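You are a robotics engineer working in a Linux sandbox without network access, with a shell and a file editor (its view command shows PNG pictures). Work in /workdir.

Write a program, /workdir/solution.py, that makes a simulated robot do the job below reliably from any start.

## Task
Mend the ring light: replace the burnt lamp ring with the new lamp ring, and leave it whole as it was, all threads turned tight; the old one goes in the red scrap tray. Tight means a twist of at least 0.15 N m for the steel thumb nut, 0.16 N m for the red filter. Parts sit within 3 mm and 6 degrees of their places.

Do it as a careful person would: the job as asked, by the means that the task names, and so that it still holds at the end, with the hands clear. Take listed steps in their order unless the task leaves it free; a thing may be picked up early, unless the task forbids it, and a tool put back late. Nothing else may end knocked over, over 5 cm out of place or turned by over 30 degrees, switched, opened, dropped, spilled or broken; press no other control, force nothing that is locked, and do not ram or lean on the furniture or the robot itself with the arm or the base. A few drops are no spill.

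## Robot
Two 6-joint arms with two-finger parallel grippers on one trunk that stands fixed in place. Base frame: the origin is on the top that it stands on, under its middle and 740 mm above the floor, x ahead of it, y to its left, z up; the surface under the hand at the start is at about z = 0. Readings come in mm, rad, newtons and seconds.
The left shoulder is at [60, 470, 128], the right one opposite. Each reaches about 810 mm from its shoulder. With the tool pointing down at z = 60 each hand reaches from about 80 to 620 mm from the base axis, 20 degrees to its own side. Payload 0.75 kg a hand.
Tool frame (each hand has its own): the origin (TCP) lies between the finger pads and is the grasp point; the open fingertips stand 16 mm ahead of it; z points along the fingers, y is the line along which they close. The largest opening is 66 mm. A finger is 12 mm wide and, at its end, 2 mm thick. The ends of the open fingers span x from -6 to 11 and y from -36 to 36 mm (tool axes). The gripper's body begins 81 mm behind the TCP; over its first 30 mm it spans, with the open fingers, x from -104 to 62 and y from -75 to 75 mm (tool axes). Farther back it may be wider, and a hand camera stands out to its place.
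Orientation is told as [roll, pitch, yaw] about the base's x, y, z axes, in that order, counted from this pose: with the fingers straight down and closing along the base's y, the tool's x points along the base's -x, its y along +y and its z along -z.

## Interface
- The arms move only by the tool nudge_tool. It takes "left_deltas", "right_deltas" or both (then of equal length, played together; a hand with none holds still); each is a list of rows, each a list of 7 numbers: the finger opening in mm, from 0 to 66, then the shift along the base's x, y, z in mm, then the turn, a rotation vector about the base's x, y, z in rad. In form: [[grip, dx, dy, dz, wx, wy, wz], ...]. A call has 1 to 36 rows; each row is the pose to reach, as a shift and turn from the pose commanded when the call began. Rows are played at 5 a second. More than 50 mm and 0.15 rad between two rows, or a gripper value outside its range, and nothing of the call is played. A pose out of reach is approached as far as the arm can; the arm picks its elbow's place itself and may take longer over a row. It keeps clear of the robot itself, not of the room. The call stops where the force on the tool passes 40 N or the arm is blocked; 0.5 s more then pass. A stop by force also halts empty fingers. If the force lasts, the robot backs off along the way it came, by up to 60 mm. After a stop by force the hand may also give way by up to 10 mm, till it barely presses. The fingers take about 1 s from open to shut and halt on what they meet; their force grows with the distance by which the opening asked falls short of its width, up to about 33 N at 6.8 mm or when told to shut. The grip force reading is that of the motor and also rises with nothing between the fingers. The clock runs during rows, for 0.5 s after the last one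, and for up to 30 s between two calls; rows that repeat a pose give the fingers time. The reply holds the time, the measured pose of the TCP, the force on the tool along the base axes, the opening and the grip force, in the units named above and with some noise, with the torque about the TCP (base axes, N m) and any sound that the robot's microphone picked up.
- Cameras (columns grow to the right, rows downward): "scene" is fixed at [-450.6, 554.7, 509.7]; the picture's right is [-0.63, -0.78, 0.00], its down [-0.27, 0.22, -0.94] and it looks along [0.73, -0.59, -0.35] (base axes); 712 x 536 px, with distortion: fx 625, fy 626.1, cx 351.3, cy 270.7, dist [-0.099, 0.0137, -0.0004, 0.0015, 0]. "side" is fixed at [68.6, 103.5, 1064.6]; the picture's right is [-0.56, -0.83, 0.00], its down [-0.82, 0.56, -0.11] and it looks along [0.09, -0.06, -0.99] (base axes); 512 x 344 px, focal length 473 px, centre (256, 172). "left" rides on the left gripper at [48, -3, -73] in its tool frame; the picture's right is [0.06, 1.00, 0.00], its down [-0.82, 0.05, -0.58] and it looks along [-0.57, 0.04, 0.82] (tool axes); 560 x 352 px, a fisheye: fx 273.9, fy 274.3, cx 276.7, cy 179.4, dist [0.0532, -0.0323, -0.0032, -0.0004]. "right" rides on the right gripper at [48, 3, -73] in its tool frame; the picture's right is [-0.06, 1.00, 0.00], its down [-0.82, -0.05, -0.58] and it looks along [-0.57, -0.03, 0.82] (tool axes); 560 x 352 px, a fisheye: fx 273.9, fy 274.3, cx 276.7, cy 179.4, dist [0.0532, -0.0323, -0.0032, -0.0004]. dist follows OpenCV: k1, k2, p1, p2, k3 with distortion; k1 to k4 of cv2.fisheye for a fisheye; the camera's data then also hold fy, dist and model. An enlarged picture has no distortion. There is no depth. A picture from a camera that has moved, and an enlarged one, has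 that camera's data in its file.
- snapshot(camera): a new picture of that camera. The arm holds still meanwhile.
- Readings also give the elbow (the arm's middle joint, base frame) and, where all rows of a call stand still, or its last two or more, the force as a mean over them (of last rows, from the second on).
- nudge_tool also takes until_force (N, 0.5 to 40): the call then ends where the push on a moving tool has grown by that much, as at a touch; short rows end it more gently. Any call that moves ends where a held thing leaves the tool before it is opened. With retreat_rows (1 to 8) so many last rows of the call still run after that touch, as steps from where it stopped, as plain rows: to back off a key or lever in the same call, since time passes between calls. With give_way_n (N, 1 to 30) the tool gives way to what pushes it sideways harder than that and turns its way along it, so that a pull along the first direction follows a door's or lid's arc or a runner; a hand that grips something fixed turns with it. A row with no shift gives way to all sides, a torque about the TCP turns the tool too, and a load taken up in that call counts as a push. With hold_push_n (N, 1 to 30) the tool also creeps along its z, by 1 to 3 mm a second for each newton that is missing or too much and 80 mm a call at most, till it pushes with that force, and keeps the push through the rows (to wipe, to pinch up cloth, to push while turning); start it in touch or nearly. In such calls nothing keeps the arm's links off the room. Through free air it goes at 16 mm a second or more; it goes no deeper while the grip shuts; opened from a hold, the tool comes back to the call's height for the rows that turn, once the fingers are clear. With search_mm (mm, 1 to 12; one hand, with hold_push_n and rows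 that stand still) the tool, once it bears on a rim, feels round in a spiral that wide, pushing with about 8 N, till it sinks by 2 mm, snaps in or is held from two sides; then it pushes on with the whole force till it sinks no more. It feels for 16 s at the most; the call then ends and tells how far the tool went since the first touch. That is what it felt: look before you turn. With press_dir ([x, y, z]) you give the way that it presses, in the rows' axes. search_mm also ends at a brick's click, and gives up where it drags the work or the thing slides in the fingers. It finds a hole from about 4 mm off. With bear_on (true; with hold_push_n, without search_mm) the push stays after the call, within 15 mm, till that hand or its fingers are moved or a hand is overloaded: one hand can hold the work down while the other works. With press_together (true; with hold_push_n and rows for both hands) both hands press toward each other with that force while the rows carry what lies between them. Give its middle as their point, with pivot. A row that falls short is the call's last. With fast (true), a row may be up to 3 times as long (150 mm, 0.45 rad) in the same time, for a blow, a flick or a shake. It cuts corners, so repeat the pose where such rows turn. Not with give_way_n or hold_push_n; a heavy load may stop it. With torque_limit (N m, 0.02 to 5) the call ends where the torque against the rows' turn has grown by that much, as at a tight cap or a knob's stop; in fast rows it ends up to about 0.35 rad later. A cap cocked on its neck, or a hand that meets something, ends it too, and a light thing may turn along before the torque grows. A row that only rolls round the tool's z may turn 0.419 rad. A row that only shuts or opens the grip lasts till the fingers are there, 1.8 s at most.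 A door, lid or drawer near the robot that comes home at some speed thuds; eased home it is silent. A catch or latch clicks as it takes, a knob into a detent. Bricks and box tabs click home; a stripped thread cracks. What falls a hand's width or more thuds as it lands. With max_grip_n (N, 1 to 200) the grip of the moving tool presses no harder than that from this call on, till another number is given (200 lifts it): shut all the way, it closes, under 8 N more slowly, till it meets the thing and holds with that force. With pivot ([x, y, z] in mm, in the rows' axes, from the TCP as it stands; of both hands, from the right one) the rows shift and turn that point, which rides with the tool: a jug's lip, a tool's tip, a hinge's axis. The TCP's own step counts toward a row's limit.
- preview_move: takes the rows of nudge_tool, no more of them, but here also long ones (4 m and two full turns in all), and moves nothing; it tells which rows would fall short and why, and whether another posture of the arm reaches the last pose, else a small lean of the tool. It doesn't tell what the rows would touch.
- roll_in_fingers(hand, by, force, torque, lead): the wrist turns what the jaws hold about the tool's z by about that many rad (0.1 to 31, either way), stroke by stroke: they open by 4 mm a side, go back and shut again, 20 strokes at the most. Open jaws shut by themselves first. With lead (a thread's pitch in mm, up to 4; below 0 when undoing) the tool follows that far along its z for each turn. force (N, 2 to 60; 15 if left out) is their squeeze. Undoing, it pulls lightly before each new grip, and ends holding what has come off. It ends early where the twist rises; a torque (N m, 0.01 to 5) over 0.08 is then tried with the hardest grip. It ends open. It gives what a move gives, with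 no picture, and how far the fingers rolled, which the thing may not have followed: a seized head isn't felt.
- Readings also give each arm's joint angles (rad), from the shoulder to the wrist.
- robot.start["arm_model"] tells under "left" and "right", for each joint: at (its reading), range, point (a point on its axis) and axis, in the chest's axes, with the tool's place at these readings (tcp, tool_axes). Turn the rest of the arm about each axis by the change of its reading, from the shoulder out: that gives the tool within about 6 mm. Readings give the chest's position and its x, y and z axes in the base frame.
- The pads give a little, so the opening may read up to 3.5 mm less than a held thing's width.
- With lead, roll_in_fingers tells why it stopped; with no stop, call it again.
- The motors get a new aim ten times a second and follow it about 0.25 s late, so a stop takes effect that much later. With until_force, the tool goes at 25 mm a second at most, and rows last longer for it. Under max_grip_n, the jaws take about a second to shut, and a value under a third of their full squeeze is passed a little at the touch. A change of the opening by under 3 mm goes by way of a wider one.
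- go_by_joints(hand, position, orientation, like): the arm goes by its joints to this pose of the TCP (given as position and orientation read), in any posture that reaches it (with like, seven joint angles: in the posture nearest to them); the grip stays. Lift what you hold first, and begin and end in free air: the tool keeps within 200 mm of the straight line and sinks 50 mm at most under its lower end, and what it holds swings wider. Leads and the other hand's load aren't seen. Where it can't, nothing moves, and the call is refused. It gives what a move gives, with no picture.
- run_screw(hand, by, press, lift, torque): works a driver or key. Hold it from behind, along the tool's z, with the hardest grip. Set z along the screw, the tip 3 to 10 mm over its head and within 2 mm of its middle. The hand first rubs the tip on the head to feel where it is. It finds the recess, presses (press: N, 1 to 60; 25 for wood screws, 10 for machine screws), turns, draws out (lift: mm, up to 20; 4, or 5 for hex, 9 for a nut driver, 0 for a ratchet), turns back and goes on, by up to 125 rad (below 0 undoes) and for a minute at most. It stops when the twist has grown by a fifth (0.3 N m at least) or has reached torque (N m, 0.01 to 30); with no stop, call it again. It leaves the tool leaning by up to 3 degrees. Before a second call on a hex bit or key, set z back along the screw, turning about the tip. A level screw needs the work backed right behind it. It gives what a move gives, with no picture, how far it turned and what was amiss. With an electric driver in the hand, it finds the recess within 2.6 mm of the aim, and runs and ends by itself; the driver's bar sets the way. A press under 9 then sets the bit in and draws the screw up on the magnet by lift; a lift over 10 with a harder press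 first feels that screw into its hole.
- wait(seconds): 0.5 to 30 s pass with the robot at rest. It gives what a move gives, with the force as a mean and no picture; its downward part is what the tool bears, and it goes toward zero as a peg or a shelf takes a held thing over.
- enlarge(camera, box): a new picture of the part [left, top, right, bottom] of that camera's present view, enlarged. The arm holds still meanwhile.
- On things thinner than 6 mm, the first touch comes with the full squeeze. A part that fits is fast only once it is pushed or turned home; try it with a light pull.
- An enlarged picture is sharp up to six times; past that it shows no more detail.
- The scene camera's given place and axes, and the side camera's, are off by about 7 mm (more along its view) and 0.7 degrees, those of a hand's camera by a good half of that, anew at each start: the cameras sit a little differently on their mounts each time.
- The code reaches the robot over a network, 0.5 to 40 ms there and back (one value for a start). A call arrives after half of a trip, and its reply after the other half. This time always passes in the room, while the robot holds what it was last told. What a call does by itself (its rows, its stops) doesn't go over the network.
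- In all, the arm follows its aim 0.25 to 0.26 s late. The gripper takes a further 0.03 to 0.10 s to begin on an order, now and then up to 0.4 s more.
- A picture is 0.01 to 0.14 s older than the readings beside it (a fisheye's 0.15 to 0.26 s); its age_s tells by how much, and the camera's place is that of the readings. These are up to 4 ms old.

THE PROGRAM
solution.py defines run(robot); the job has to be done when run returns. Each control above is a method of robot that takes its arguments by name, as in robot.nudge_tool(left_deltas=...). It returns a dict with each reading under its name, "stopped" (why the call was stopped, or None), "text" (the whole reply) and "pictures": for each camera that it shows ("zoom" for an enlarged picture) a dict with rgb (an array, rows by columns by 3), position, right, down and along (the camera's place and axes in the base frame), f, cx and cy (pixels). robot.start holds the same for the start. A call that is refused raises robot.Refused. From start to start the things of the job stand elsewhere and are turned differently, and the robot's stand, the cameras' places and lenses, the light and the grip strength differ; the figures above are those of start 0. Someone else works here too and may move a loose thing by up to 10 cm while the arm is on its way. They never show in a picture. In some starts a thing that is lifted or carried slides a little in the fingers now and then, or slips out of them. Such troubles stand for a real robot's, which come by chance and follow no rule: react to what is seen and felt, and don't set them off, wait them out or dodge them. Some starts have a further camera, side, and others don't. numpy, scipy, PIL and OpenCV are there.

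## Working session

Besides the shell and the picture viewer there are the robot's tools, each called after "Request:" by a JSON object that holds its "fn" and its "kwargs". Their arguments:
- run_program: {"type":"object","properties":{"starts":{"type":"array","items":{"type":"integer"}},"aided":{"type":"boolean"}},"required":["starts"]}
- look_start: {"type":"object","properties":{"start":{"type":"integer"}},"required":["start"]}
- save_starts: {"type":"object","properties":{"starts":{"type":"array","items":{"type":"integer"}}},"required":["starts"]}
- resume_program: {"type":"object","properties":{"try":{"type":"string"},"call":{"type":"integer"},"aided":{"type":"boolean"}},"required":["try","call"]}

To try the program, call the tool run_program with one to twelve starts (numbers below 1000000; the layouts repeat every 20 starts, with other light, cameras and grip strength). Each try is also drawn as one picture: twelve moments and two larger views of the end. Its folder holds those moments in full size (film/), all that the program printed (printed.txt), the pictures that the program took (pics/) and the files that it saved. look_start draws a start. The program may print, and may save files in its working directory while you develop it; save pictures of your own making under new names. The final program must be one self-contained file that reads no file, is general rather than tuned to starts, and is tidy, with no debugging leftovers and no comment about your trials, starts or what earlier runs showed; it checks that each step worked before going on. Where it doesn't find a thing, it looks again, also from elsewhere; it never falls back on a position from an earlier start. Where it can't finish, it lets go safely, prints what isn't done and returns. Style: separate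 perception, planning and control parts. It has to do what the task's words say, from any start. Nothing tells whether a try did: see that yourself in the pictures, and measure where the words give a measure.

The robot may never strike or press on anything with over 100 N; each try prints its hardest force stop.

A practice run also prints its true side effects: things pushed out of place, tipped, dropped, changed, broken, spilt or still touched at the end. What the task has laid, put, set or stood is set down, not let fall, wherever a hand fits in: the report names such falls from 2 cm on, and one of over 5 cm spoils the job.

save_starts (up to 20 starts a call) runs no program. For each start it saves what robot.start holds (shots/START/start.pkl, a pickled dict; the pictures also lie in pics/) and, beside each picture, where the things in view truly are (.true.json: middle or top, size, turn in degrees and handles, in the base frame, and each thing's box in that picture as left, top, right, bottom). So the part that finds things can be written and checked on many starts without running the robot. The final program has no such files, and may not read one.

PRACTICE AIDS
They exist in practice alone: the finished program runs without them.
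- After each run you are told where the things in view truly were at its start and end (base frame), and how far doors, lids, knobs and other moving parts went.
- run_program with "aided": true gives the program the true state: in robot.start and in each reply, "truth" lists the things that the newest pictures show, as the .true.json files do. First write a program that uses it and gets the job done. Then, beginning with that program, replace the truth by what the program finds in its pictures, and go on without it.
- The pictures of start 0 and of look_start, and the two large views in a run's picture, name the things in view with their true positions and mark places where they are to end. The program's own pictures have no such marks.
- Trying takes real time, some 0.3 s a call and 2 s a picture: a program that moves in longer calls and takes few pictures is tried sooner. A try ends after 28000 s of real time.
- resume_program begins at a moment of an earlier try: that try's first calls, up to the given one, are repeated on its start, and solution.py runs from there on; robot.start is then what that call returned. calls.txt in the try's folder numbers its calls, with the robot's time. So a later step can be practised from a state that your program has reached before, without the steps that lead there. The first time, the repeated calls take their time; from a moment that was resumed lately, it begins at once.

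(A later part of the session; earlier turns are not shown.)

```bash
cd /workdir; ls; wc -l src/*.py; cat mk.sh; cat dev/ed.py
```

```text
__pycache__
dev
mk.sh
mont.py
pics
runs
shots
solution.py
src
start0
v
  165 src/a_geometry.py
  130 src/b_shapes.py
  103 src/bb_parts.py
  217 src/c_vision.py
  163 src/d_find.py
  185 src/dd_plan.py
  260 src/e_hand.py
  592 src/f_job.py
 1815 total
cd /workdir; if [ -n "$1" ]; then cat src/*.py dev/dbg.py dev/$1.py > solution.py; else cat src/*.py > solution.py; fi; python3 -m py_compile solution.py
def sub(f,a,b):
    s=open(f).read(); assert s.count(a)==1,(f,a,s.count(a)); open(f,'w').write(s.replace(a,b))
def between(f,a,b,new):
    s=open(f).read(); i=s.index(a); j=s.index(b,i) if b else len(s); open(f,'w').write(s[:i]+new+s[j:])
H='src/e_hand.py'; J='src/f_job.py'; P='src/dd_plan.py'; B='src/bb_parts.py'; F='src/d_find.py'; V='src/c_vision.py'; D='dev/dbg.py'; G='src/a_geometry.py'; S='src/b_shapes.py'
```

```bash
cd /workdir; cat src/f_job.py
```

```text
# ======================================================================================
# Control: the job
# ======================================================================================

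class Bench:
    """What is where: the light, the parts on it, and the things that lie loose."""

    def __init__(self):
        self.parts = list_parts()
        self.mounted = list(self.parts)
        self.new_ring = replace(self.parts[0], name="new lamp ring", colour="green")
        self.tray = Thing("scrap tray", "tray", "red", 100, 28)
        self.light, self.mast, self.table = None, np.eye(4), Table()

    def loose(self):
        return [thing for thing in (*self.parts, self.new_ring, self.tray) if thing.place is not None]

    def seat(self, part):
        return self.light @ shift(*part.seat)

    def room(self, without=None):
        solids = [(solid, self.mast) for solid in MAST]
        solids += [(solid, self.light) for solid in light_solids(self.mounted)]
        solids += [(solid, thing.place) for thing in self.loose() if thing is not without
                   for solid in thing.solids()]
        hollows = [(block(*TRAY_INSIDE, 0, 0), self.tray.place)] if self.tray.place is not None else []
        return Room(self.table.heights(solids, hollows, [t for t in self.loose() if t is without]))

    def in_tray(self, p):
        return self.tray.place is not None and (abs(apply(inv(self.tray.place), p)[:2]) < TRAY_INSIDE).all()

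    def could_be(self, thing, p):
        """Whether a thing seen at p lies on the table and is not a like thing that is known."""
        twins = [other for other in self.loose() if other is not thing and other.colour == thing.colour
                 and other.kind == thing.kind]
        alone = all(apart(other.place, shift(*p)) > thing.width * 0.8 for other in twins)
        return alone and self.table.lies_open(p, thing.width)


class Looking:
    """Moves the hands about, and keeps the bench and the hands' calibration up to date."""

    def __init__(self, robot):
        self.hands = [Hand(robot, "left"), Hand(robot, "right")]
        self.bench = Bench()

    def other(self, hand):
        return self.hands[hand is self.hands[0]]

    def nearest(self, p):
        return max(self.hands, key=lambda hand: hand.spare_reach(p))

    def rest(self, hand):
        goal = pointing_down((270, math.copysign(440, hand.shoulder[1]), 260), 0)
        if apart(goal, hand.tool) > 60:
            hand.move(*plan_route(hand, goal))

    def travel(self, hand, goal, within=3.0):
        """Takes a hand over everything to a pose, with the other hand out of the way."""
        self.rest(self.other(hand))
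        hand.move(*plan_route(hand, goal))
        if not hand.settle(goal, within, tries=3) and np.linalg.norm(hand.miss(goal)[0]) > within + 8:
            hand.fix_aim()
            raise Trouble(f"the {hand.side} hand does not get to {goal[:3, 3].round()}")

    def survey(self):
        """Finds the light, calibrates both hands on it, and finds the new ring and the tray."""
        bench = self.bench
        for hand in self.hands:
            hand.fix_aim()
        self.seek_light()
        for hand in self.hands:
            self.calibrate(hand)
            for T in survey_poses(hand)[:3]:
                self.travel(hand, T, 15)
                self.overlook(hand, [thing for thing in (bench.tray, bench.new_ring) if thing.place is None
                                     or apart(thing.place, hand.camera) < 150])
        bench.mast = shift(*np.mean([hand.calibration.x[12:14] for hand in self.hands], axis=0), 0)
        for thing in (bench.tray, bench.new_ring):
            if thing.place is None:
                self.search(thing)

    def seek_light(self):
        for hand in self.hands:
            for T in survey_poses(hand):
                self.travel(hand, T, 15)
                view = hand.picture(close=False)
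                fit = find_light(view, self.bench.parts)
                if fit:
                    seen = view.camera @ fit.T
                    self.bench.light = standing(apply(seen, UP * 60) * [1, 1, 0], wrap(yaw_of(seen), math.pi))
                    hand.calibration.add_sighting(view.joints, fit, self.bench.light)
                    return
        raise Trouble("the ring light was not found")

    def calibrate(self, hand):
        for k, T in enumerate(sighting_poses(hand, self.bench.light[:3, 3], (230, 195, 180))):
            self.travel(hand, T, 8)
            if k == 0:
                self.overlook(hand, [], chart=False)
                view = hand.picture()
                hand.calibration.add_fingers(fit_edges(
                    view, finger_edges(hand.width), inv(hand.calibration.mount), spread(0.4, 4), scales=FAR))
            self.sight_light(hand, spread(4, 12) if k == 0 else spread(1.5, 5), tries=24 if k == 0 else 6)

    def overlook(self, hand, wanted, chart=True):
        """Takes a wide picture, charts the table in it, and notes where wanted things lie."""
        view = hand.picture(close=False)
        if chart:
            self.bench.table.update(view, self.bench.light)
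        for thing in wanted:
            found = self.find(view, thing)
            thing.place = thing.place if found is None else found

    def find(self, view, thing):
        def wanted(p):
            return self.bench.could_be(thing, p) and self.nearest(p).spare_reach(p) > 0

        found = find_loose(view, thing, 0.0, wanted)
        if found is not None and thing.kind != "tray" and self.bench.in_tray(found[:3, 3]):
            return find_loose(view, thing, TRAY_FLOOR, wanted)
        return found

    def sight_light(self, hand, sigma=spread(0.5, 3), tries=0):
        """Looks at the light, and corrects by it where the hand is and how it holds its load."""
        view = hand.picture()
        if hand.load:
            self.check_grip(hand, view)
        solids, expected = light_solids(self.bench.mounted), inv(view.camera) @ self.bench.light
        fit = fit_edges(view, solids, expected, sigma, view.blockers, pivot=Calibration.PIVOT)
        if tries or fit.score < 0.5:
            fit = search_edges(view, solids, expected, np.maximum(sigma, spread(1, 4)), view.blockers,
                               Calibration.PIVOT, tries or 8)
        if fit.score < 0.42:
            raise Trouble("the light does not look as it should")
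        hand.calibration.add_sighting(view.joints, fit, self.bench.light)
        view.camera = hand.camera
        return view

    def check_grip(self, hand, view):
        """Measures how the load sits in the fingers."""
        part, mount = hand.load, hand.calibration.mount
        fit = find_held(view, part, inv(mount) @ hand.grip) if hand.holds(part) else None
        if fit is None:
            raise Trouble(f"the {part.name} is not in the fingers")
        hand.grip = mount @ fit.T
        view.blockers = view.fingers + screens(part.solids(), fit.T)

    def sight_part(self, hand, part, lifts):
        """Looks for a part on the light, near these lifts. Returns its lift, or None."""
        others = [other for other in self.bench.mounted if other is not part]
        view = self.sight_light(hand)
        return find_on_light(view, part, inv(view.camera) @ self.bench.light, others, lifts)

    def sight_loose(self, hand, part):
        """Looks for a loose part under the fingers, and elsewhere if it is not there."""
        found = self.find(hand.picture(), part)
        if found is None:
            self.search(part)
        else:
            part.place = found
        return found is not None

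    def look_round(self, thing):
        """Looks from three sides at where a thing seems to lie. Its place is dropped if it does not."""
        p = thing.place[:3, 3]
        hand, seen = self.nearest(p), False
        for T in sighting_poses(hand, p, [200] * 3):
            with suppress(Trouble):
                self.travel(hand, T, 15)
                view = hand.picture(close=False)
                self.bench.table.update(view, self.bench.light)
                found = self.find(view, thing)
                if found is not None and apart(found, thing.place) < 15:
                    thing.place, seen = found, True
        if not seen:
            thing.place = None

    def search(self, thing):
        """Looks for a thing: round where it was last known, then over the whole table."""
        thing.lost_at = last = thing.lost_at if thing.place is None else thing.place[:3, 3]
        thing.place = None
        first = self.hands[0] if last is None else self.nearest(last)
        poses = [] if last is None else [(first, T) for T in sighting_poses(first, last, [250] * 3)]
        poses += [(hand, T) for hand in (first, self.other(first)) for T in survey_poses(hand)]
        for hand, T in poses:
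            with suppress(Trouble):
                self.travel(hand, T, 15)
                self.overlook(hand, [thing])
            if thing.place is not None:
                self.look_round(thing)
            if thing.place is not None:
                return
        raise Trouble(f"the {thing.name} was not found")


class Job(Looking):
    """Takes the light apart and puts it together again."""

    SNUG = 0.13         # N m: a thread has met its seat
    TIGHT = 0.2         # N m: what the threads need, and the wrist's own friction

    def hand_at_light(self, part):
        return self.nearest(self.bench.seat(part)[:3, 3])

    def cross_yaw(self, hand):
        """The yaw at which the fingers close across the light, clear of its posts."""
        yaws = yaw_of(self.bench.light) + np.array([-1, 1]) * math.pi / 2
        return yaws[abs(hand.last_joint(self.bench.light[:3, 3] + UP * 140, yaws)).argmin()]

    def stroke(self, hand, part):
        """The yaw at which a clockwise stroke on a threaded part begins, and the stroke's length."""
        if part.kind == "filter":
            return self.cross_yaw(hand) + 0.8, 1.6
        middle = hand.last_joint(self.bench.seat(part)[:3, 3] + UP * 25, 0.0) * hand.arm.clockwise[5]
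        return middle + 2.65, 5.3

    def on_seat(self, part, yaw, lift):
        """The pose of a part on or above its seat, turned for a tool with this yaw."""
        return standing(self.bench.seat(part)[:3, 3] + UP * lift, yaw + math.pi / 2)

    # ---- loose parts

    def grip(self, hand, part, grip):
        hand.jaws(0)
        if not hand.holds(part):
            hand.jaws(part.width + GAP)
            raise Trouble(f"the fingers missed the {part.name}")
        hand.load, hand.grip = part, grip

    def let_go(self, hand, opening):
        hand.jaws(opening)
        hand.load = None

    def pick_up(self, hand, part):
        """Looks at a loose part and lifts it. Returns the grasp, or None if it lies elsewhere."""
        liked = self.cross_yaw(hand)
        for height, within, stray in ((HOVER, 4, 20), (TIP + part.height + 9, 1.5, 5)):
            grasp = plan_grasp(hand, self.bench.room(part), part, part.place, liked)
            if grasp is None:
                return None
            self.travel(hand, at_height(grasp.tool, height), within)
            if height == HOVER:
                hand.jaws(part.width + GAP)
            if not self.sight_loose(hand, part) or apart(part.place, grasp.place) > stray:
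                return None
            liked = yaw_of(grasp.tool)
        skew = 0.0 if part.round else wrap(yaw_of(part.place) - yaw_of(grasp.place), math.pi)
        grasp.place = standing(part.place[:3, 3], yaw_of(grasp.place) + skew)
        hand.settle(grasp.tool, 1.2, pace=6, tries=3)
        self.grip(hand, part, grasp.grip)
        part.place = None
        hand.rise(hand.position[2] + 35)
        self.check_grip(hand, hand.picture())
        return grasp

    def fetch(self, hand, part):
        """Gets a loose part well into a hand.

        If only the other hand gets at it, or only a leaning one, it is first moved to a better place.
        """
        for _ in range(10):
            holder = next((h for h in self.hands if h.load is part), None)
            if holder is hand and hand.holds_well():
                return
            if holder:
                self.park(holder, {hand, holder})
            if part.place is None:
                self.search(part)
            room = self.bench.room(part)
            able = [h for h in (hand, self.other(hand)) if plan_grasp(h, room, part, part.place, 0)]
            if not able:
                self.look_round(part)
                raise Trouble(f"no hand can get at the {part.name}")
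            grasp = self.pick_up(able[0], part)
            if grasp and tilt_of(grasp.grip) < 0.15 and not able[0].holds_well():
                self.lower_to(able[0], grasp.place)
        raise Trouble(f"the {part.name} could not be picked up")

    def lower_to(self, hand, place):
        """Lowers the load until it stands at a place. False if it meets something on the way."""
        part = hand.load
        self.check_grip(hand, hand.picture())
        goal = place @ inv(hand.grip)
        hand.move(shift(0, 0, 20) @ goal, pace=15)
        if not hand.touch_down(goal):
            hand.rise(HOVER)
            return False
        stands = hand.tool @ hand.grip
        part.place = standing(np.r_[stands[:2, 3], place[2, 3]], yaw_of(stands))
        self.let_go(hand, part.width + 11)
        hand.rise(HOVER)
        self.sight_loose(hand, part)
        return True

    def park(self, hand, users):
        """Sets the load down on a free place where the users can take it up again."""
        part, liked, taken = hand.load, self.cross_yaw(hand), []
        others = [h for h in self.hands if h not in users]
        for _ in range(5):
            place = plan_parking(users, others, self.bench.room(), part, self.bench.light, liked, taken)
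            taken.append(place[:3, 3])
            grasp = plan_grasp(hand, self.bench.room(), part, place, liked, [hand.grip])
            self.travel(hand, hand.drawn_in(at_height(grasp.tool @ shift(-48, 0, 0), TRAVEL)), 12)
            self.overlook(hand, [])
            room = self.bench.room()
            grasp = plan_grasp(hand, room, part, place, yaw_of(grasp.tool), [hand.grip])
            if grasp and room.distance(place[:3, 3]) > part.width / 2 + 8:
                self.travel(hand, at_height(grasp.tool, HOVER), 4)
                if self.lower_to(hand, grasp.place):
                    return
        raise Trouble(f"the {part.name} could not be set down")

    def scrap(self, part):
        """Sets a part down in the tray."""
        tray = self.bench.tray
        for _ in range(6):
            if part.place is not None and self.bench.in_tray(part.place[:3, 3]):
                return
            if tray.place is None:
                self.search(tray)
            above = tray.place[:3, 3] + UP * 90
            hand = next((h for h in self.hands if h.load and h.spare_reach(above) > 8), None)
            if hand is None:
                self.empty_hands(self.hands)
                hand = self.nearest(above)
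                self.fetch(hand, part)
            before = tray.place
            grasp = plan_grasp(hand, self.bench.room(), part, before @ shift(0, 0, TRAY_FLOOR),
                               self.cross_yaw(hand), [hand.grip])
            if grasp is None:
                raise Trouble("there is no room for the hand in the tray")
            self.travel(hand, shift(0, 0, 75) @ grasp.tool, 4)
            found = self.find(hand.picture(close=False), tray)
            if found is None:
                self.search(tray)
                continue
            tray.place = found
            if apart(found, before) + 50 * abs(wrap(yaw_of(found) - yaw_of(before), math.pi)) < 7:
                self.lower_to(hand, standing(found[:3, 3] + UP * TRAY_FLOOR, yaw_of(grasp.place)))
        raise Trouble(f"the {part.name} could not be set into the tray")

    def empty_hands(self, users=None):
        for hand in self.hands:
            if hand.load:
                self.park(hand, users or [hand])

    # ---- the light

    def round_part(self, part, yaw, spinning=False):
        """The tool's pose round a part on the light, with the fingertips well above the next part."""
        lift = max(part.lift, 2.0) if part.threaded else part.lift + 1.4
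        return self.on_seat(part, yaw, lift) @ inv(part.grasp(spinning))

    def surround(self, hand, part, yaw, spinning=False):
        """Centres the open fingers round a part that sits on the light."""
        goal = self.round_part(part, yaw, spinning)
        if np.linalg.norm(hand.miss(goal)[0][:2]) < 8:
            hand.settle(goal, 0.9, pace=5, tries=6)
        way = hand.miss(goal)[0]
        if np.linalg.norm(way) > 5 or way[2] > (4 if part.threaded else 2):
            raise Trouble(f"the fingers do not get round the {part.name}")

    def approach(self, hand, part, yaw):
        """Brings the open fingers down round a part that sits on the light."""
        goal = self.round_part(part, yaw)
        self.travel(hand, shift(0, 0, max(part.height + 12, 160 - goal[2, 3])) @ goal, 2)
        hand.jaws(part.width + GAP)
        self.sight_light(hand)
        hand.settle(shift(0, 0, part.height - part.hold + 3) @ goal, 0.9, pace=12, tries=3)
        self.sight_light(hand)
        self.surround(hand, part, yaw)

    def off_pads(self, hand, part):
        """How far the axis of a part on the light lies from the middle of the finger pads."""
        return apart(hand.tool @ part.grasp(), self.bench.seat(part))

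    def spin(self, hand, part, angle, **pushes):
        """Grips a threaded part and turns it clockwise. Returns the twist that is felt at the end."""
        part.lift = np.clip(part.lift - LEAD * angle, 0, part.thread)
        hand.roll(angle, 0, **pushes)
        if not hand.holds(part) or self.off_pads(hand, part) > 8:
            raise Trouble(f"the fingers are off the {part.name}")
        return hand.twist_felt()

    def wind_back(self, hand, part, angle):
        """Opens the fingers and turns them round a threaded part, clear of the clamp and the barrel."""
        hand.jaws(part.width + GAP)
        if apart(hand.tool, self.bench.seat(part)) > 3:
            self.surround(hand, part, yaw_of(hand.tool), spinning=True)
        hand.roll(angle, hand.opening, push=min(0, hand.position[2] - TIP - BARREL_TOP - 1))

    def unscrew(self, hand, part):
        """Loosens a part and turns it off its thread. Near the thread's end it goes by short steps."""
        first, sweep = self.stroke(hand, part)
        self.approach(hand, part, first - sweep)
        loose = False
        for _ in range(18):
            turned, stroke = 0.0, sweep if loose else 0.7
            while turned < stroke - 0.25:
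                angle = min(max((part.thread - part.lift) / LEAD + 0.6, 0.8), stroke - turned)
                height, turned = hand.position[2], turned + angle
                loose = self.spin(hand, part, -angle, last_push=-5) > -self.SNUG or loose
                if hand.pulls_free(height):
                    hand.load, hand.grip = part, part.grasp(spinning=True)
                    return
            self.wind_back(hand, part, turned)
            self.surround(hand, part, first - sweep, spinning=loose)
        raise Trouble(f"the {part.name} does not come off")

    def take_off(self, part):
        """Takes the topmost part off the light, and keeps it in the hand."""
        hand = self.hand_at_light(part)
        if part.threaded:
            self.unscrew(hand, part)
        else:
            self.approach(hand, part, self.cross_yaw(hand))
            self.grip(hand, part, part.grasp())
        self.bench.mounted.remove(part)
        part.lift = part.thread
        clear = STUD_TOP + 8 - (hand.tool @ hand.grip)[2, 3]
        hand.move(shift(0, 0, clear) @ hand.tool, pace=6, learn=False)
        self.sight_light(hand)
        return hand

    def lead_in(self, hand, part, yaw):
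        """Leads the held part over the barrel or the studs, by a few millimetres."""
        def goal(above):
            return self.on_seat(part, yaw, part.entry + above) @ inv(hand.grip)

        self.travel(hand, goal(11), 2)
        for _ in range(4):
            self.sight_light(hand)
            for _ in range(4):
                hand.settle(goal(3.5), 0.6, pace=6, tries=4)
                self.sight_light(hand)
                if np.linalg.norm(hand.miss(goal(3.5))[0][:2]) < 0.9:
                    break
            hand.move(goal(-8), pace=2.5, learn=False)
            self.sight_light(hand)
            held = hand.tool @ hand.grip
            if held[2, 3] < part.seat[2] + part.entry - 3.5 and tilt_of(held) < 0.12:
                return
            hand.rise(hand.position[2] + 16)
            if not hand.holds_well():
                break
        raise Trouble(f"the {part.name} does not go on")

    def set_on(self, hand, part, yaw):
        """Lowers the held part onto its seat, or onto the start of its thread, and lets go."""
        self.lead_in(hand, part, yaw)
        if not part.threaded and not hand.touch_down(self.on_seat(part, yaw, 0) @ inv(hand.grip)):
            raise Trouble(f"the {part.name} sticks")
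        self.let_go(hand, part.width + GAP)
        part.lift = part.thread
        self.bench.mounted.append(part)

    def screw_down(self, hand, part):
        """Runs a part down its thread and tightens it. Near the seat it goes by short steps.

        False if it finds no seat, or gets tight too soon.
        """
        first, sweep = self.stroke(hand, part)
        for _ in range(int((part.lift / LEAD + 12) / sweep) + 3):
            self.surround(hand, part, first, spinning=True)
            turned, snug = 0.0, False
            while turned < sweep - 0.25 and not snug:
                angle = min(max((part.lift - 0.25) / LEAD, 0.3), sweep - turned)
                twist = self.spin(hand, part, angle, push=1.5, last_push=1.5 * (part.lift > 1))
                turned, snug = turned + angle, twist > (self.SNUG if part.lift < 0.25 else self.TIGHT)
            self.wind_back(hand, part, -turned)
            if snug and self.tighten(hand, part, first):
                return part.lift < 0.5
        return False

    def tighten(self, hand, part, yaw):
        """Turns a part on in short bouts, as hard as the fingers can. False if it runs freely."""
        firm = 0
        for bout in range(6):
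            self.surround(hand, part, yaw - 0.17 * bout)
            twists = []
            while len(twists) < 2 or len(twists) < 6 and self.off_pads(hand, part) < 4:
                twists.append(self.spin(hand, part, 0.1))
            hand.jaws(part.width + GAP)
            twist = np.mean(sorted(twists)[-2:])
            firm += twist > self.TIGHT
            if firm == 2 or twist < 0.1:
                break
        return firm == 2

    # ---- the steps of the job

    def dismantle(self, part):
        if part in self.bench.mounted:
            self.take_off(part)
        self.empty_hands()

    def discard(self, part):
        if part in self.bench.mounted:
            self.take_off(part)
        self.scrap(part)

    def put_on(self, part):
        hand = self.hand_at_light(part)
        yaw = self.stroke(hand, part)[0] if part.threaded else self.cross_yaw(hand)
        if part in self.bench.mounted:
            self.approach(hand, part, yaw)
        else:
            self.fetch(hand, part)
            self.set_on(hand, part, yaw)
        fast = not part.threaded or self.screw_down(hand, part)
        hand.rise(hand.position[2] + 22)
        lift = self.sight_part(hand, part, [part.lift])
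        if lift is None:
            part.lost_at = hand.position
            raise Trouble(f"the {part.name} is not seen on the light")
        part.lift = lift
        if not fast or lift > (1 + part.thread / 3 if part.threaded else 3.5):
            self.take_off(part)
            raise Trouble(f"the {part.name} did not go home")
        part.lift = 0.0

    # ---- the whole job

    def clear_hands(self):
        """Lifts the hands straight up, with what they still hold."""
        for hand in self.hands:
            if hand.load and not hand.holds(hand.load):
                hand.load.lost_at, hand.load = hand.position, None
            if not hand.load and hand.opening == 0:
                hand.jaws(hand.width + GAP)
            if hand.position[2] < TRAVEL - 15:
                hand.rise(min(TRAVEL, hand.ceiling(hand.tool)))

    def locate(self, part):
        """Looks for a part that was lost sight of: on top of the light, and then on the table."""
        bench, hand = self.bench, self.hand_at_light(part)
        bench.mounted = [other for other in bench.mounted if other is not part]
        above = at_height(pointing_down(bench.seat(part)[:3, 3], self.cross_yaw(hand)), TRAVEL)
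        self.travel(hand, hand.drawn_in(above), 4)
        hand.jaws(WIDEST)
        lift = self.sight_part(hand, part, np.arange(0, part.entry + 3, 3.0))
        if lift is None:
            self.search(part)
            return
        bench.mounted.append(part)
        if not part.threaded:
            part.lift = lift if lift > 3 else 0.0

    def attempt(self, step, *parts):
        """Does a step, and takes it up again from what is found if something goes amiss."""
        for tries in range(6):
            try:
                if tries:
                    self.clear_hands()
                    for part in parts:
                        if part.place is None and all(hand.load is not part for hand in self.hands):
                            self.locate(part)
                return step(*parts)
            except Trouble as trouble:
                print(f"Amiss: {trouble}.")
        raise Trouble("this step failed again and again")

    def withdraw(self):
        """Sets down what is still held, and takes both hands away."""
        self.clear_hands()
        self.empty_hands()
        for hand in self.hands:
            self.rest(hand)

    def steps(self):
        burnt, *kept = self.bench.parts
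        return ([("find the light, the new ring and the tray", self.survey)]
                + [(f"take off the {part.name}", self.dismantle, part) for part in reversed(kept)]
                + [(f"put the {burnt.name} in the tray", self.discard, burnt)]
                + [(f"put on the {part.name}", self.put_on, part) for part in (self.bench.new_ring, *kept)])

    def mend(self):
        """Does the steps in their order, and returns those that are not done."""
        steps = self.steps()
        with suppress(Trouble):
            while steps:
                self.attempt(*steps[0][1:])
                steps.pop(0)
        with suppress(Trouble):
            self.attempt(self.withdraw)
        return [step[0] for step in steps]


def run(robot):
    left = Job(robot).mend()
    print(f"Not done: {'; '.join(left)}." if left else "The ring light is mended.")
```

```bash
cd /workdir; cat src/e_hand.py src/bb_parts.py
```

```text
# ======================================================================================
# Control: one hand
# ======================================================================================

class Hand:
    """Moves one hand to true poses, allowing for its joints' sag, friction and play.

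    The robot takes rows as steps from the pose that it was last told, so that pose is kept
    here as the aim. It lies off the reading by the sag, and ahead of it by the stiction.
    """

    STICTION = np.radians([0.18, 0.2, 0.46, 0.19, 0.22, 0.11])  # a joint trails its aim by this
    PLAY = np.radians([0.1, 0.05, 0.05, 0.14, 0.06, 0.07])      # a link trails its motor by this
    SLIGHT = np.radians([0.02, 0.05, 0.05, 0.06, 0.06, 0.1])    # not worth a move
    LOADING = np.radians([0, 0.0014, 0, 0, 0, 0])   # more stiction for each mm of the arm's lever
    CLOSE_UP = [137, 0, 417, 280]

    def __init__(self, robot, side):
        self.robot, self.side = robot, side
        self.arm = Kinematics(robot.start, side)
        self.motors, self.slack, self.sag = None, np.zeros(6), np.zeros(6)
        self.opening, self.load, self.grip, self.table = WIDEST, None, None, None
        self.read(robot.start)
        mount = inv(self.reading) @ View(robot.start["pictures"][side]).camera
        self.calibration, self.aim = Calibration(self.arm, mount), self.reading

    def call(self, control, **arguments):
        try:
            return getattr(self.robot, control)(**arguments)
        except self.robot.Refused as refusal:
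            raise Trouble(f"the robot refused: {refusal}") from None

    def read(self, reply):
        def get(name):
            return np.array(reply[f"{self.side}_{name}"], float)

        R = Rotation.from_euler("xyz", get("orientation")).as_matrix() @ DOWN
        self.reading = pose(R, get("position"))
        motors = self.arm.inverse(self.reading, get("joint angles")[Kinematics.JOINTS])
        if self.motors is not None:
            self.slack = np.clip(self.slack - (motors - self.motors), -self.PLAY, self.PLAY)
        self.motors, self.stopped = motors, reply.get("stopped")
        self.width, self.force, self.moment = float(get("width")), get("contact_force"), get("moment")

    @property
    def joints(self):
        return self.motors + self.slack

    @property
    def tool(self):
        return self.calibration.tool(self.joints)

    @property
    def position(self):
        return self.tool[:3, 3]

    @property
    def camera(self):
        return self.tool @ self.calibration.mount

    @property
    def shoulder(self):
        return self.arm.shoulder + self.calibration.x[12:]

    def spare_reach(self, p):
        """How much farther the arm could stretch with the tool pointing down at p."""
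        return self.arm.span - np.linalg.norm(p + UP * self.arm.hand_length - self.shoulder, axis=-1)

    def stretch(self, T):
        """The way from the shoulder to the wrist, with the tool at T."""
        return apply(T, (0, 0, -self.arm.hand_length)) - self.shoulder

    def attains(self, T):
        """Whether a pose is within reach, not too near the shoulder, and off the joints' stops."""
        if self.ceiling(T) < T[2, 3] or np.linalg.norm(self.stretch(T)[:2]) < 150:
            return False
        q, (low, high) = self.joints_for(T), self.arm.limits.T
        return abs(q[5]) < 2.8 and ((low + 0.03 < q) & (q < high - 0.03)).all()

    def ceiling(self, T):
        """The greatest height that the tool reaches straight above T."""
        x, y, z = self.stretch(T)
        return T[2, 3] - z + math.sqrt(max((self.arm.span - 4) ** 2 - x * x - y * y, 0))

    def drawn_in(self, T, spare=4):
        """The pose at the height of T that is nearest to it and within reach."""
        x, y, z = self.stretch(T)
        excess = max(0, 1 - math.sqrt((self.arm.span - spare) ** 2 - z * z) / math.hypot(x, y))
        return shift(-x * excess, -y * excess, 0) @ T

    def holds(self, part):
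        return self.opening == 0 and abs(self.width - part.width) < 4

    def holds_well(self):
        """Whether the load still sits deep and straight between the fingers."""
        x = gap(self.load.grasp(), self.grip, UP * self.load.hold)
        bite = self.load.height - self.load.hold + x[5]
        return bite > 2.5 and np.linalg.norm(x[:2]) < 0.15 and abs(x[4]) < 7

    def last_joint(self, p, yaws):
        """The last joint's angle with the tool pointing down at p, for each yaw."""
        return wrap(self.joints_for(pointing_down(p, 0))[5] - self.arm.clockwise[5] * np.asarray(yaws))

    def picture(self, close=True):
        """A picture from the hand's camera: enlarged about the fingertips, or its whole view."""
        if close:
            view = View(self.call("enlarge", camera=self.side, box=self.CLOSE_UP)["pictures"]["zoom"])
        else:
            view = View(self.call("snapshot", camera=self.side)["pictures"][self.side])
        if self.table is None and not close:
            self.table = table_colour(view)
        view.camera, view.table, view.joints = self.camera, self.table, self.joints
        view.fingers = [planes @ self.calibration.mount for planes in finger_hulls(self.width)]
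        view.blockers = list(view.fingers)
        if self.load:
            view.blockers += screens(self.load.solids(), inv(self.calibration.mount) @ self.grip)
        return view

    def fix_aim(self):
        """Makes the aim known, by sending the hand to where it is."""
        aim = self.reading
        angles = Rotation.from_matrix(aim[:3, :3] @ DOWN).as_euler("xyz")
        self.read(self.call("go_by_joints", hand=self.side, position=aim[:3, 3].tolist(),
                            orientation=angles.tolist()))
        self.aim = aim

    def stiction(self, q):
        return self.STICTION + self.LOADING * self.arm.lever(q)

    def aim_for(self, q):
        """The aim that holds the motors at q. The shoulder sags the more, the more it is loaded."""
        return self.arm.forward(q + self.sag - 2 * self.LOADING * (self.arm.lever(q) - 200))

    def play(self, steps):
        """Leads the aim through (motor angles, opening) steps, in as many calls as they need."""
        goals = [(self.aim_for(q), opening) for q, opening in steps]
        while goals:
            rows, T = [], self.aim
            while goals and len(rows) < 36:
                x, opening = gap(T, goals[0][0]), goals[0][1]
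                only_rolls = np.linalg.norm(x[:2]) < 0.001 and np.linalg.norm(x[3:]) < 0.5
                swing = np.linalg.norm(x[:3]) / (0.41 if only_rolls else 0.145)
                count = math.ceil(max(1, swing, np.linalg.norm(x[3:]) / 48))
                T = T @ twist(x / count) if count > 1 else goals.pop(0)[0]
                rows.append(np.r_[opening, (T - self.aim)[:3, 3], turn_vector((T @ inv(self.aim))[:3, :3])])
            reply = self.call("nudge_tool", **{f"{self.side}_deltas": np.array(rows).tolist()})
            self.read(reply)
            self.aim, self.opening = T, opening
            if "out of reach" in reply["text"]:
                self.aim = self.aim_for(self.motors)
            if self.stopped:
                self.aim = self.reading
                raise Trouble(self.stopped)

    def drive(self, path, learn=True):
        """Leads the links through closely spaced joint angles, and leaves the joints relaxed."""
        steps, links, ways = [], self.joints, np.zeros(6)
        for following in path:
            moving = abs(following - links) * math.sqrt(len(path)) > self.SLIGHT
            ways = np.where(moving, np.sign(following - links), ways)
            links = following
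            motors = np.where(ways != 0, links + ways * self.PLAY, self.motors)
            steps.append((motors + ways * self.stiction(motors), self.opening))
        self.play(steps + [steps[-1], (motors, self.opening)])
        if learn:
            self.sag += 0.4 * np.clip(motors - self.motors, -0.02, 0.02)

    def joints_for(self, goal):
        """The joint angles at a true pose, with the last joint within half a turn of its middle."""
        near = self.joints - self.arm.clockwise * wrap(yaw_of(goal) - yaw_of(self.tool))
        q = self.calibration.joints(goal, near)
        return np.r_[q[:5], wrap(q[5])]

    def move(self, *goals, pace=30.0, learn=True):
        """Straight moves through true poses, at most pace mm a row."""
        start, first, path = self.tool, self.joints, []
        for goal in goals:
            last, way = self.joints_for(goal), goal[:3, 3] - start[:3, 3]
            if np.linalg.norm(way) < 1 and abs(last - first).max() < 0.02 and goal is not goals[-1]:
                continue
            spin = wrap(yaw_of(goal) - yaw_of(start))
            lean = turn_vector((turn(UP * spin) @ start[:3, :3]).T @ goal[:3, :3])
            count = math.ceil(max(1, np.linalg.norm(way) / pace, abs(last - first).max() / 0.12))
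            q = first
            for t in np.arange(1, count + 1) / count:
                R = turn(UP * spin * t) @ start[:3, :3] @ turn(lean * t)
                q = self.calibration.joints(pose(R, start[:3, 3] + way * t), q)
                path.append(np.r_[q[:5], first[5] + (last[5] - first[5]) * t])
            start, first = goal, last
        self.drive(path, learn)

    def joint_step(self, way, spin=(0, 0, 0), free=(0, 1, 3, 4, 5)):
        """The change of the free joints that shifts the fingertips, and turns them as far as it can."""
        T, axes, points = self.arm.chain(self.joints + self.calibration.x[:6])
        J = np.r_[axes.T * 30, np.cross(axes, apply(T, (0, 0, TIP)) - points).T]
        change = np.zeros(6)
        change[list(free)] = np.linalg.lstsq(J[:, free], np.r_[np.multiply(spin, 30), way], rcond=None)[0]
        return change

    def miss(self, goal):
        """The shift of the fingertips and the turn that are missing to a true pose."""
        tool = self.tool
        return apply(goal, (0, 0, TIP)) - apply(tool, (0, 0, TIP)), turn_vector(goal[:3, :3] @ tool[:3, :3].T)

    def settle(self, goal, within=0.6, pace=30.0, tries=5):
        """Moves to a true pose. The last bit is left to the joints that stick the least."""
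        for _ in range(tries):
            way, spin = self.miss(goal)
            high = abs(way[2]) > within + 1
            if np.linalg.norm(way[:2]) < within and not high and np.linalg.norm(spin) < 0.012 * (within + 1):
                return True
            if np.linalg.norm(way) > 4 or np.linalg.norm(spin) > 0.012 * (within + 1):
                self.move(goal, pace=pace)
            else:
                self.drive([self.joints + self.joint_step(way * [1, 1, high], spin)])
        return False

    def touch_down(self, goal):
        """Lowers the load, the last bit step by step, until it bears. False if that is above the goal."""
        self.move(shift(0, 0, 5) @ goal, pace=5, learn=False)
        for height in range(3, -12, -2):
            if self.force[2] > 4.5 or self.miss(goal)[0][2] > 1.5:
                break
            self.move(shift(0, 0, height) @ goal, learn=False)
        return self.miss(goal)[0][2] > -5.5

    def jaws(self, opening):
        self.play([(self.motors, min(opening, WIDEST))] * 2)

    def strain(self, push):
        """The motor angles that press down (above 0) or pull up by so many mm past the stiction."""
        change = self.joint_step((0, 0, -push), free=range(6))
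        ways = np.sign(change) * (abs(change) > self.SLIGHT)
        return self.motors + change + ways * self.stiction(self.motors)

    def roll(self, angle, opening, push=0.0, last_push=0.0):
        """Sets the jaws, then turns the hand clockwise about its own axis while it presses or pulls."""
        count = math.ceil(abs(angle) / 0.4)
        during, after = self.strain(push), self.strain(last_push)
        steps = [(self.motors, self.opening), (self.motors, opening)] if opening != self.opening else []
        steps += [(during, opening)] * (push != 0 and opening != self.opening)
        steps += [(during + self.arm.clockwise * angle * (i + 1) / count, opening) for i in range(count)]
        self.play(steps + [(after + self.arm.clockwise * angle, opening)] * 2)

    def pulls_free(self, height):
        """Goes on pulling at what is gripped. True if it follows, well above where the hand was."""
        for _ in range(4):
            if self.force[2] < -10 or self.position[2] > height + 7:
                break
            self.play([(self.strain(-5), 0)] * 3)
        return self.position[2] > height + 7

    def rise(self, height):
        self.move(at_height(self.tool, height), pace=12, learn=False)

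    def twist_felt(self):
        """The torque with which the work resists a clockwise turn."""
        return -float(self.moment @ self.reading[:3, 2])


@lru_cache(maxsize=None)
def gripper_points(opening):
    """Points that fill the gripper, in sheets at rising heights above the fingertips."""
    inner = opening / 2
    sheets = [(h - 8, -2.5 - 0.36 * h, 9 + 0.27 * h, inner, inner + min(2 + 0.43 * h, 30))
              for h in range(8, 100, 8)]
    sheets += [(h, 30, 64, 0, 30) for h in (84, 98, 112)]
    sheets += [(h, *box) for h in (95, 111) for box in ((-37, 37, 0, 77), (-104, -30, 0, 50))]
    sheets += [(h, -104, 80, 0, 77) for h in (128, 150)]
    return np.array([(x, side * y, TIP - h) for h, x0, x1, y0, y1 in sheets for side in (1, -1)
                     for x in np.linspace(x0, x1, 2 + int((x1 - x0) / 8))
                     for y in np.linspace(y0, y1, 2 + int((y1 - y0) / 8))])


# The robot's own mast, in the base frame.
MAST = [Round(56, 0, 62), Round(37, 0, 104), Round(26, 0, 150, (-7, 0)), Round(30, 0, 500, (-28, 0))]

# The ring light, with its origin on the table under the barrel and its posts along y.
POST_Y = 43.0
BARREL_TOP = 126.0
STUD_TOP = 130.0
LEAD = 1.0 / (2 * math.pi)      # the threads' advance for each radian
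FRAME = [block(44.3, 59.4, 0, 8), block(22.1, 22.1, 7, 57, weight=0.5, foot=False),
         block(19.7, 35.6, 7, 34.6, weight=0.5, foot=False), lozenge(57, 62),
         Round(12.3, 62, 124.3, weight=0.7, foot=False)]
FRAME += [Round(5.9, 62, 109, (0, y), foot=False) for y in (-POST_Y, POST_Y)]
FRAME += [Round(2.9, 109, 128, (0, y), foot=False) for y in (-POST_Y, POST_Y)]
FRAME += [Round(4.15, 7, 8.5, (x, y), foot=False) for x in (-33.1, 33.1) for y in (-48.1, 48.1)]

# The scrap tray, with its long sides along y.
TRAY_INSIDE = (45.0, 55.0)
TRAY_FLOOR = 4.0


@dataclass(eq=False)
class Thing:
    """A part of the light, or the tray. Its origin is the middle of its underside."""

    name: str
    kind: str               # "ring", "clamp", "nut", "filter" or "tray"
    colour: str
    width: float            # along its x, between the faces that the fingers hold
    height: float
    hold: float = 0.0       # the height of the fingertips above its underside when it is held
    seat: tuple = None      # its place in the light's frame
    bore: float = 0.0       # the radius of the hole in its top
    thread: float = 0.0     # the lift at which its thread begins
    lift: float = 0.0       # how far above its seat it sits while it is on the light
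    place: np.ndarray = None    # its pose while it lies loose
    lost_at: np.ndarray = None  # where it was last known to be, while its place is not known

    @property
    def threaded(self):
        return self.thread > 0

    @property
    def round(self):
        return self.kind in ("ring", "nut", "filter")

    @property
    def entry(self):
        """The lift at which it comes free of the barrel or the studs."""
        return (STUD_TOP if self.kind in ("clamp", "nut") else BARREL_TOP) - self.seat[2]

    def solids(self, x=0.0, y=0.0, z=0.0, foot=True):
        top = z + self.height
        if self.kind == "clamp":
            return [lozenge(z, top, bores=[(0, 0, self.bore), (0, POST_Y, 4.4), (0, -POST_Y, 4.4)])]
        if self.kind == "tray":
            a, b = TRAY_INSIDE
            rim = [[(s * a, -b, top), (s * a, b, top)] for s in (1, -1)]
            rim += [[(-a, s * b, top), (a, s * b, top)] for s in (1, -1)]
            return [block(a + 4.5, b + 4.5, z, top), Wire(rim)]
        if self.kind == "nut":
            return [Round(11.5, z + 5.2, top - 0.8, (x, y), weight=0.5),
                    Round(10.9, top - 0.8, top, (x, y), self.bore, foot=False)]
        return [Round(self.width / 2, z, top, (x, y), self.bore, foot=foot)]

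    def grasp(self, spinning=False, lean=0.0):
        """Its pose in the frame of a tool that holds it mid-pad, or on its axis to spin it.

        A leaning tool has its camera's side raised, away from what stands close by.
        """
        fingertips = pose(turn([0, -lean, 0]), (0.7 if spinning or lean else 2.8, 0, TIP))
        return fingertips @ pose(DOWN @ turn(UP * math.pi / 2), (0, 0, self.hold))


def list_parts():
    """The light's parts from the bottom up."""
    return [Thing("burnt lamp ring", "ring", "brown", 51.4, 12, 4, (0, 0, 62), 13.4),
            Thing("reflector ring", "ring", "gold", 51.4, 12, 3.5, (0, 0, 76), 15.3),
            Thing("diffuser ring", "ring", "white", 51.4, 10, 3, (0, 0, 88), 13.4),
            Thing("polariser ring", "ring", "blue", 51.4, 10, 3, (0, 0, 98), 13.4),
            Thing("lamp clamp", "clamp", "black", 52, 8, 2.5, (0, 0, 109), 13.8),
            Thing("left thumb nut", "nut", "steel", 22.8, 15.8, 3, (0, POST_Y, 117), 4.0, 6.1),
            Thing("right thumb nut", "nut", "steel", 22.8, 15.8, 3, (0, -POST_Y, 117), 4.0, 6.1),
            Thing("red filter", "filter", "red", 34.7, 14.1, 3, (0, 0, 117), 0.0, 2.0)]


def light_solids(mounted):
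    return FRAME + [s for part in mounted for s in part.solids(*(part.seat + UP * part.lift), foot=False)]
```

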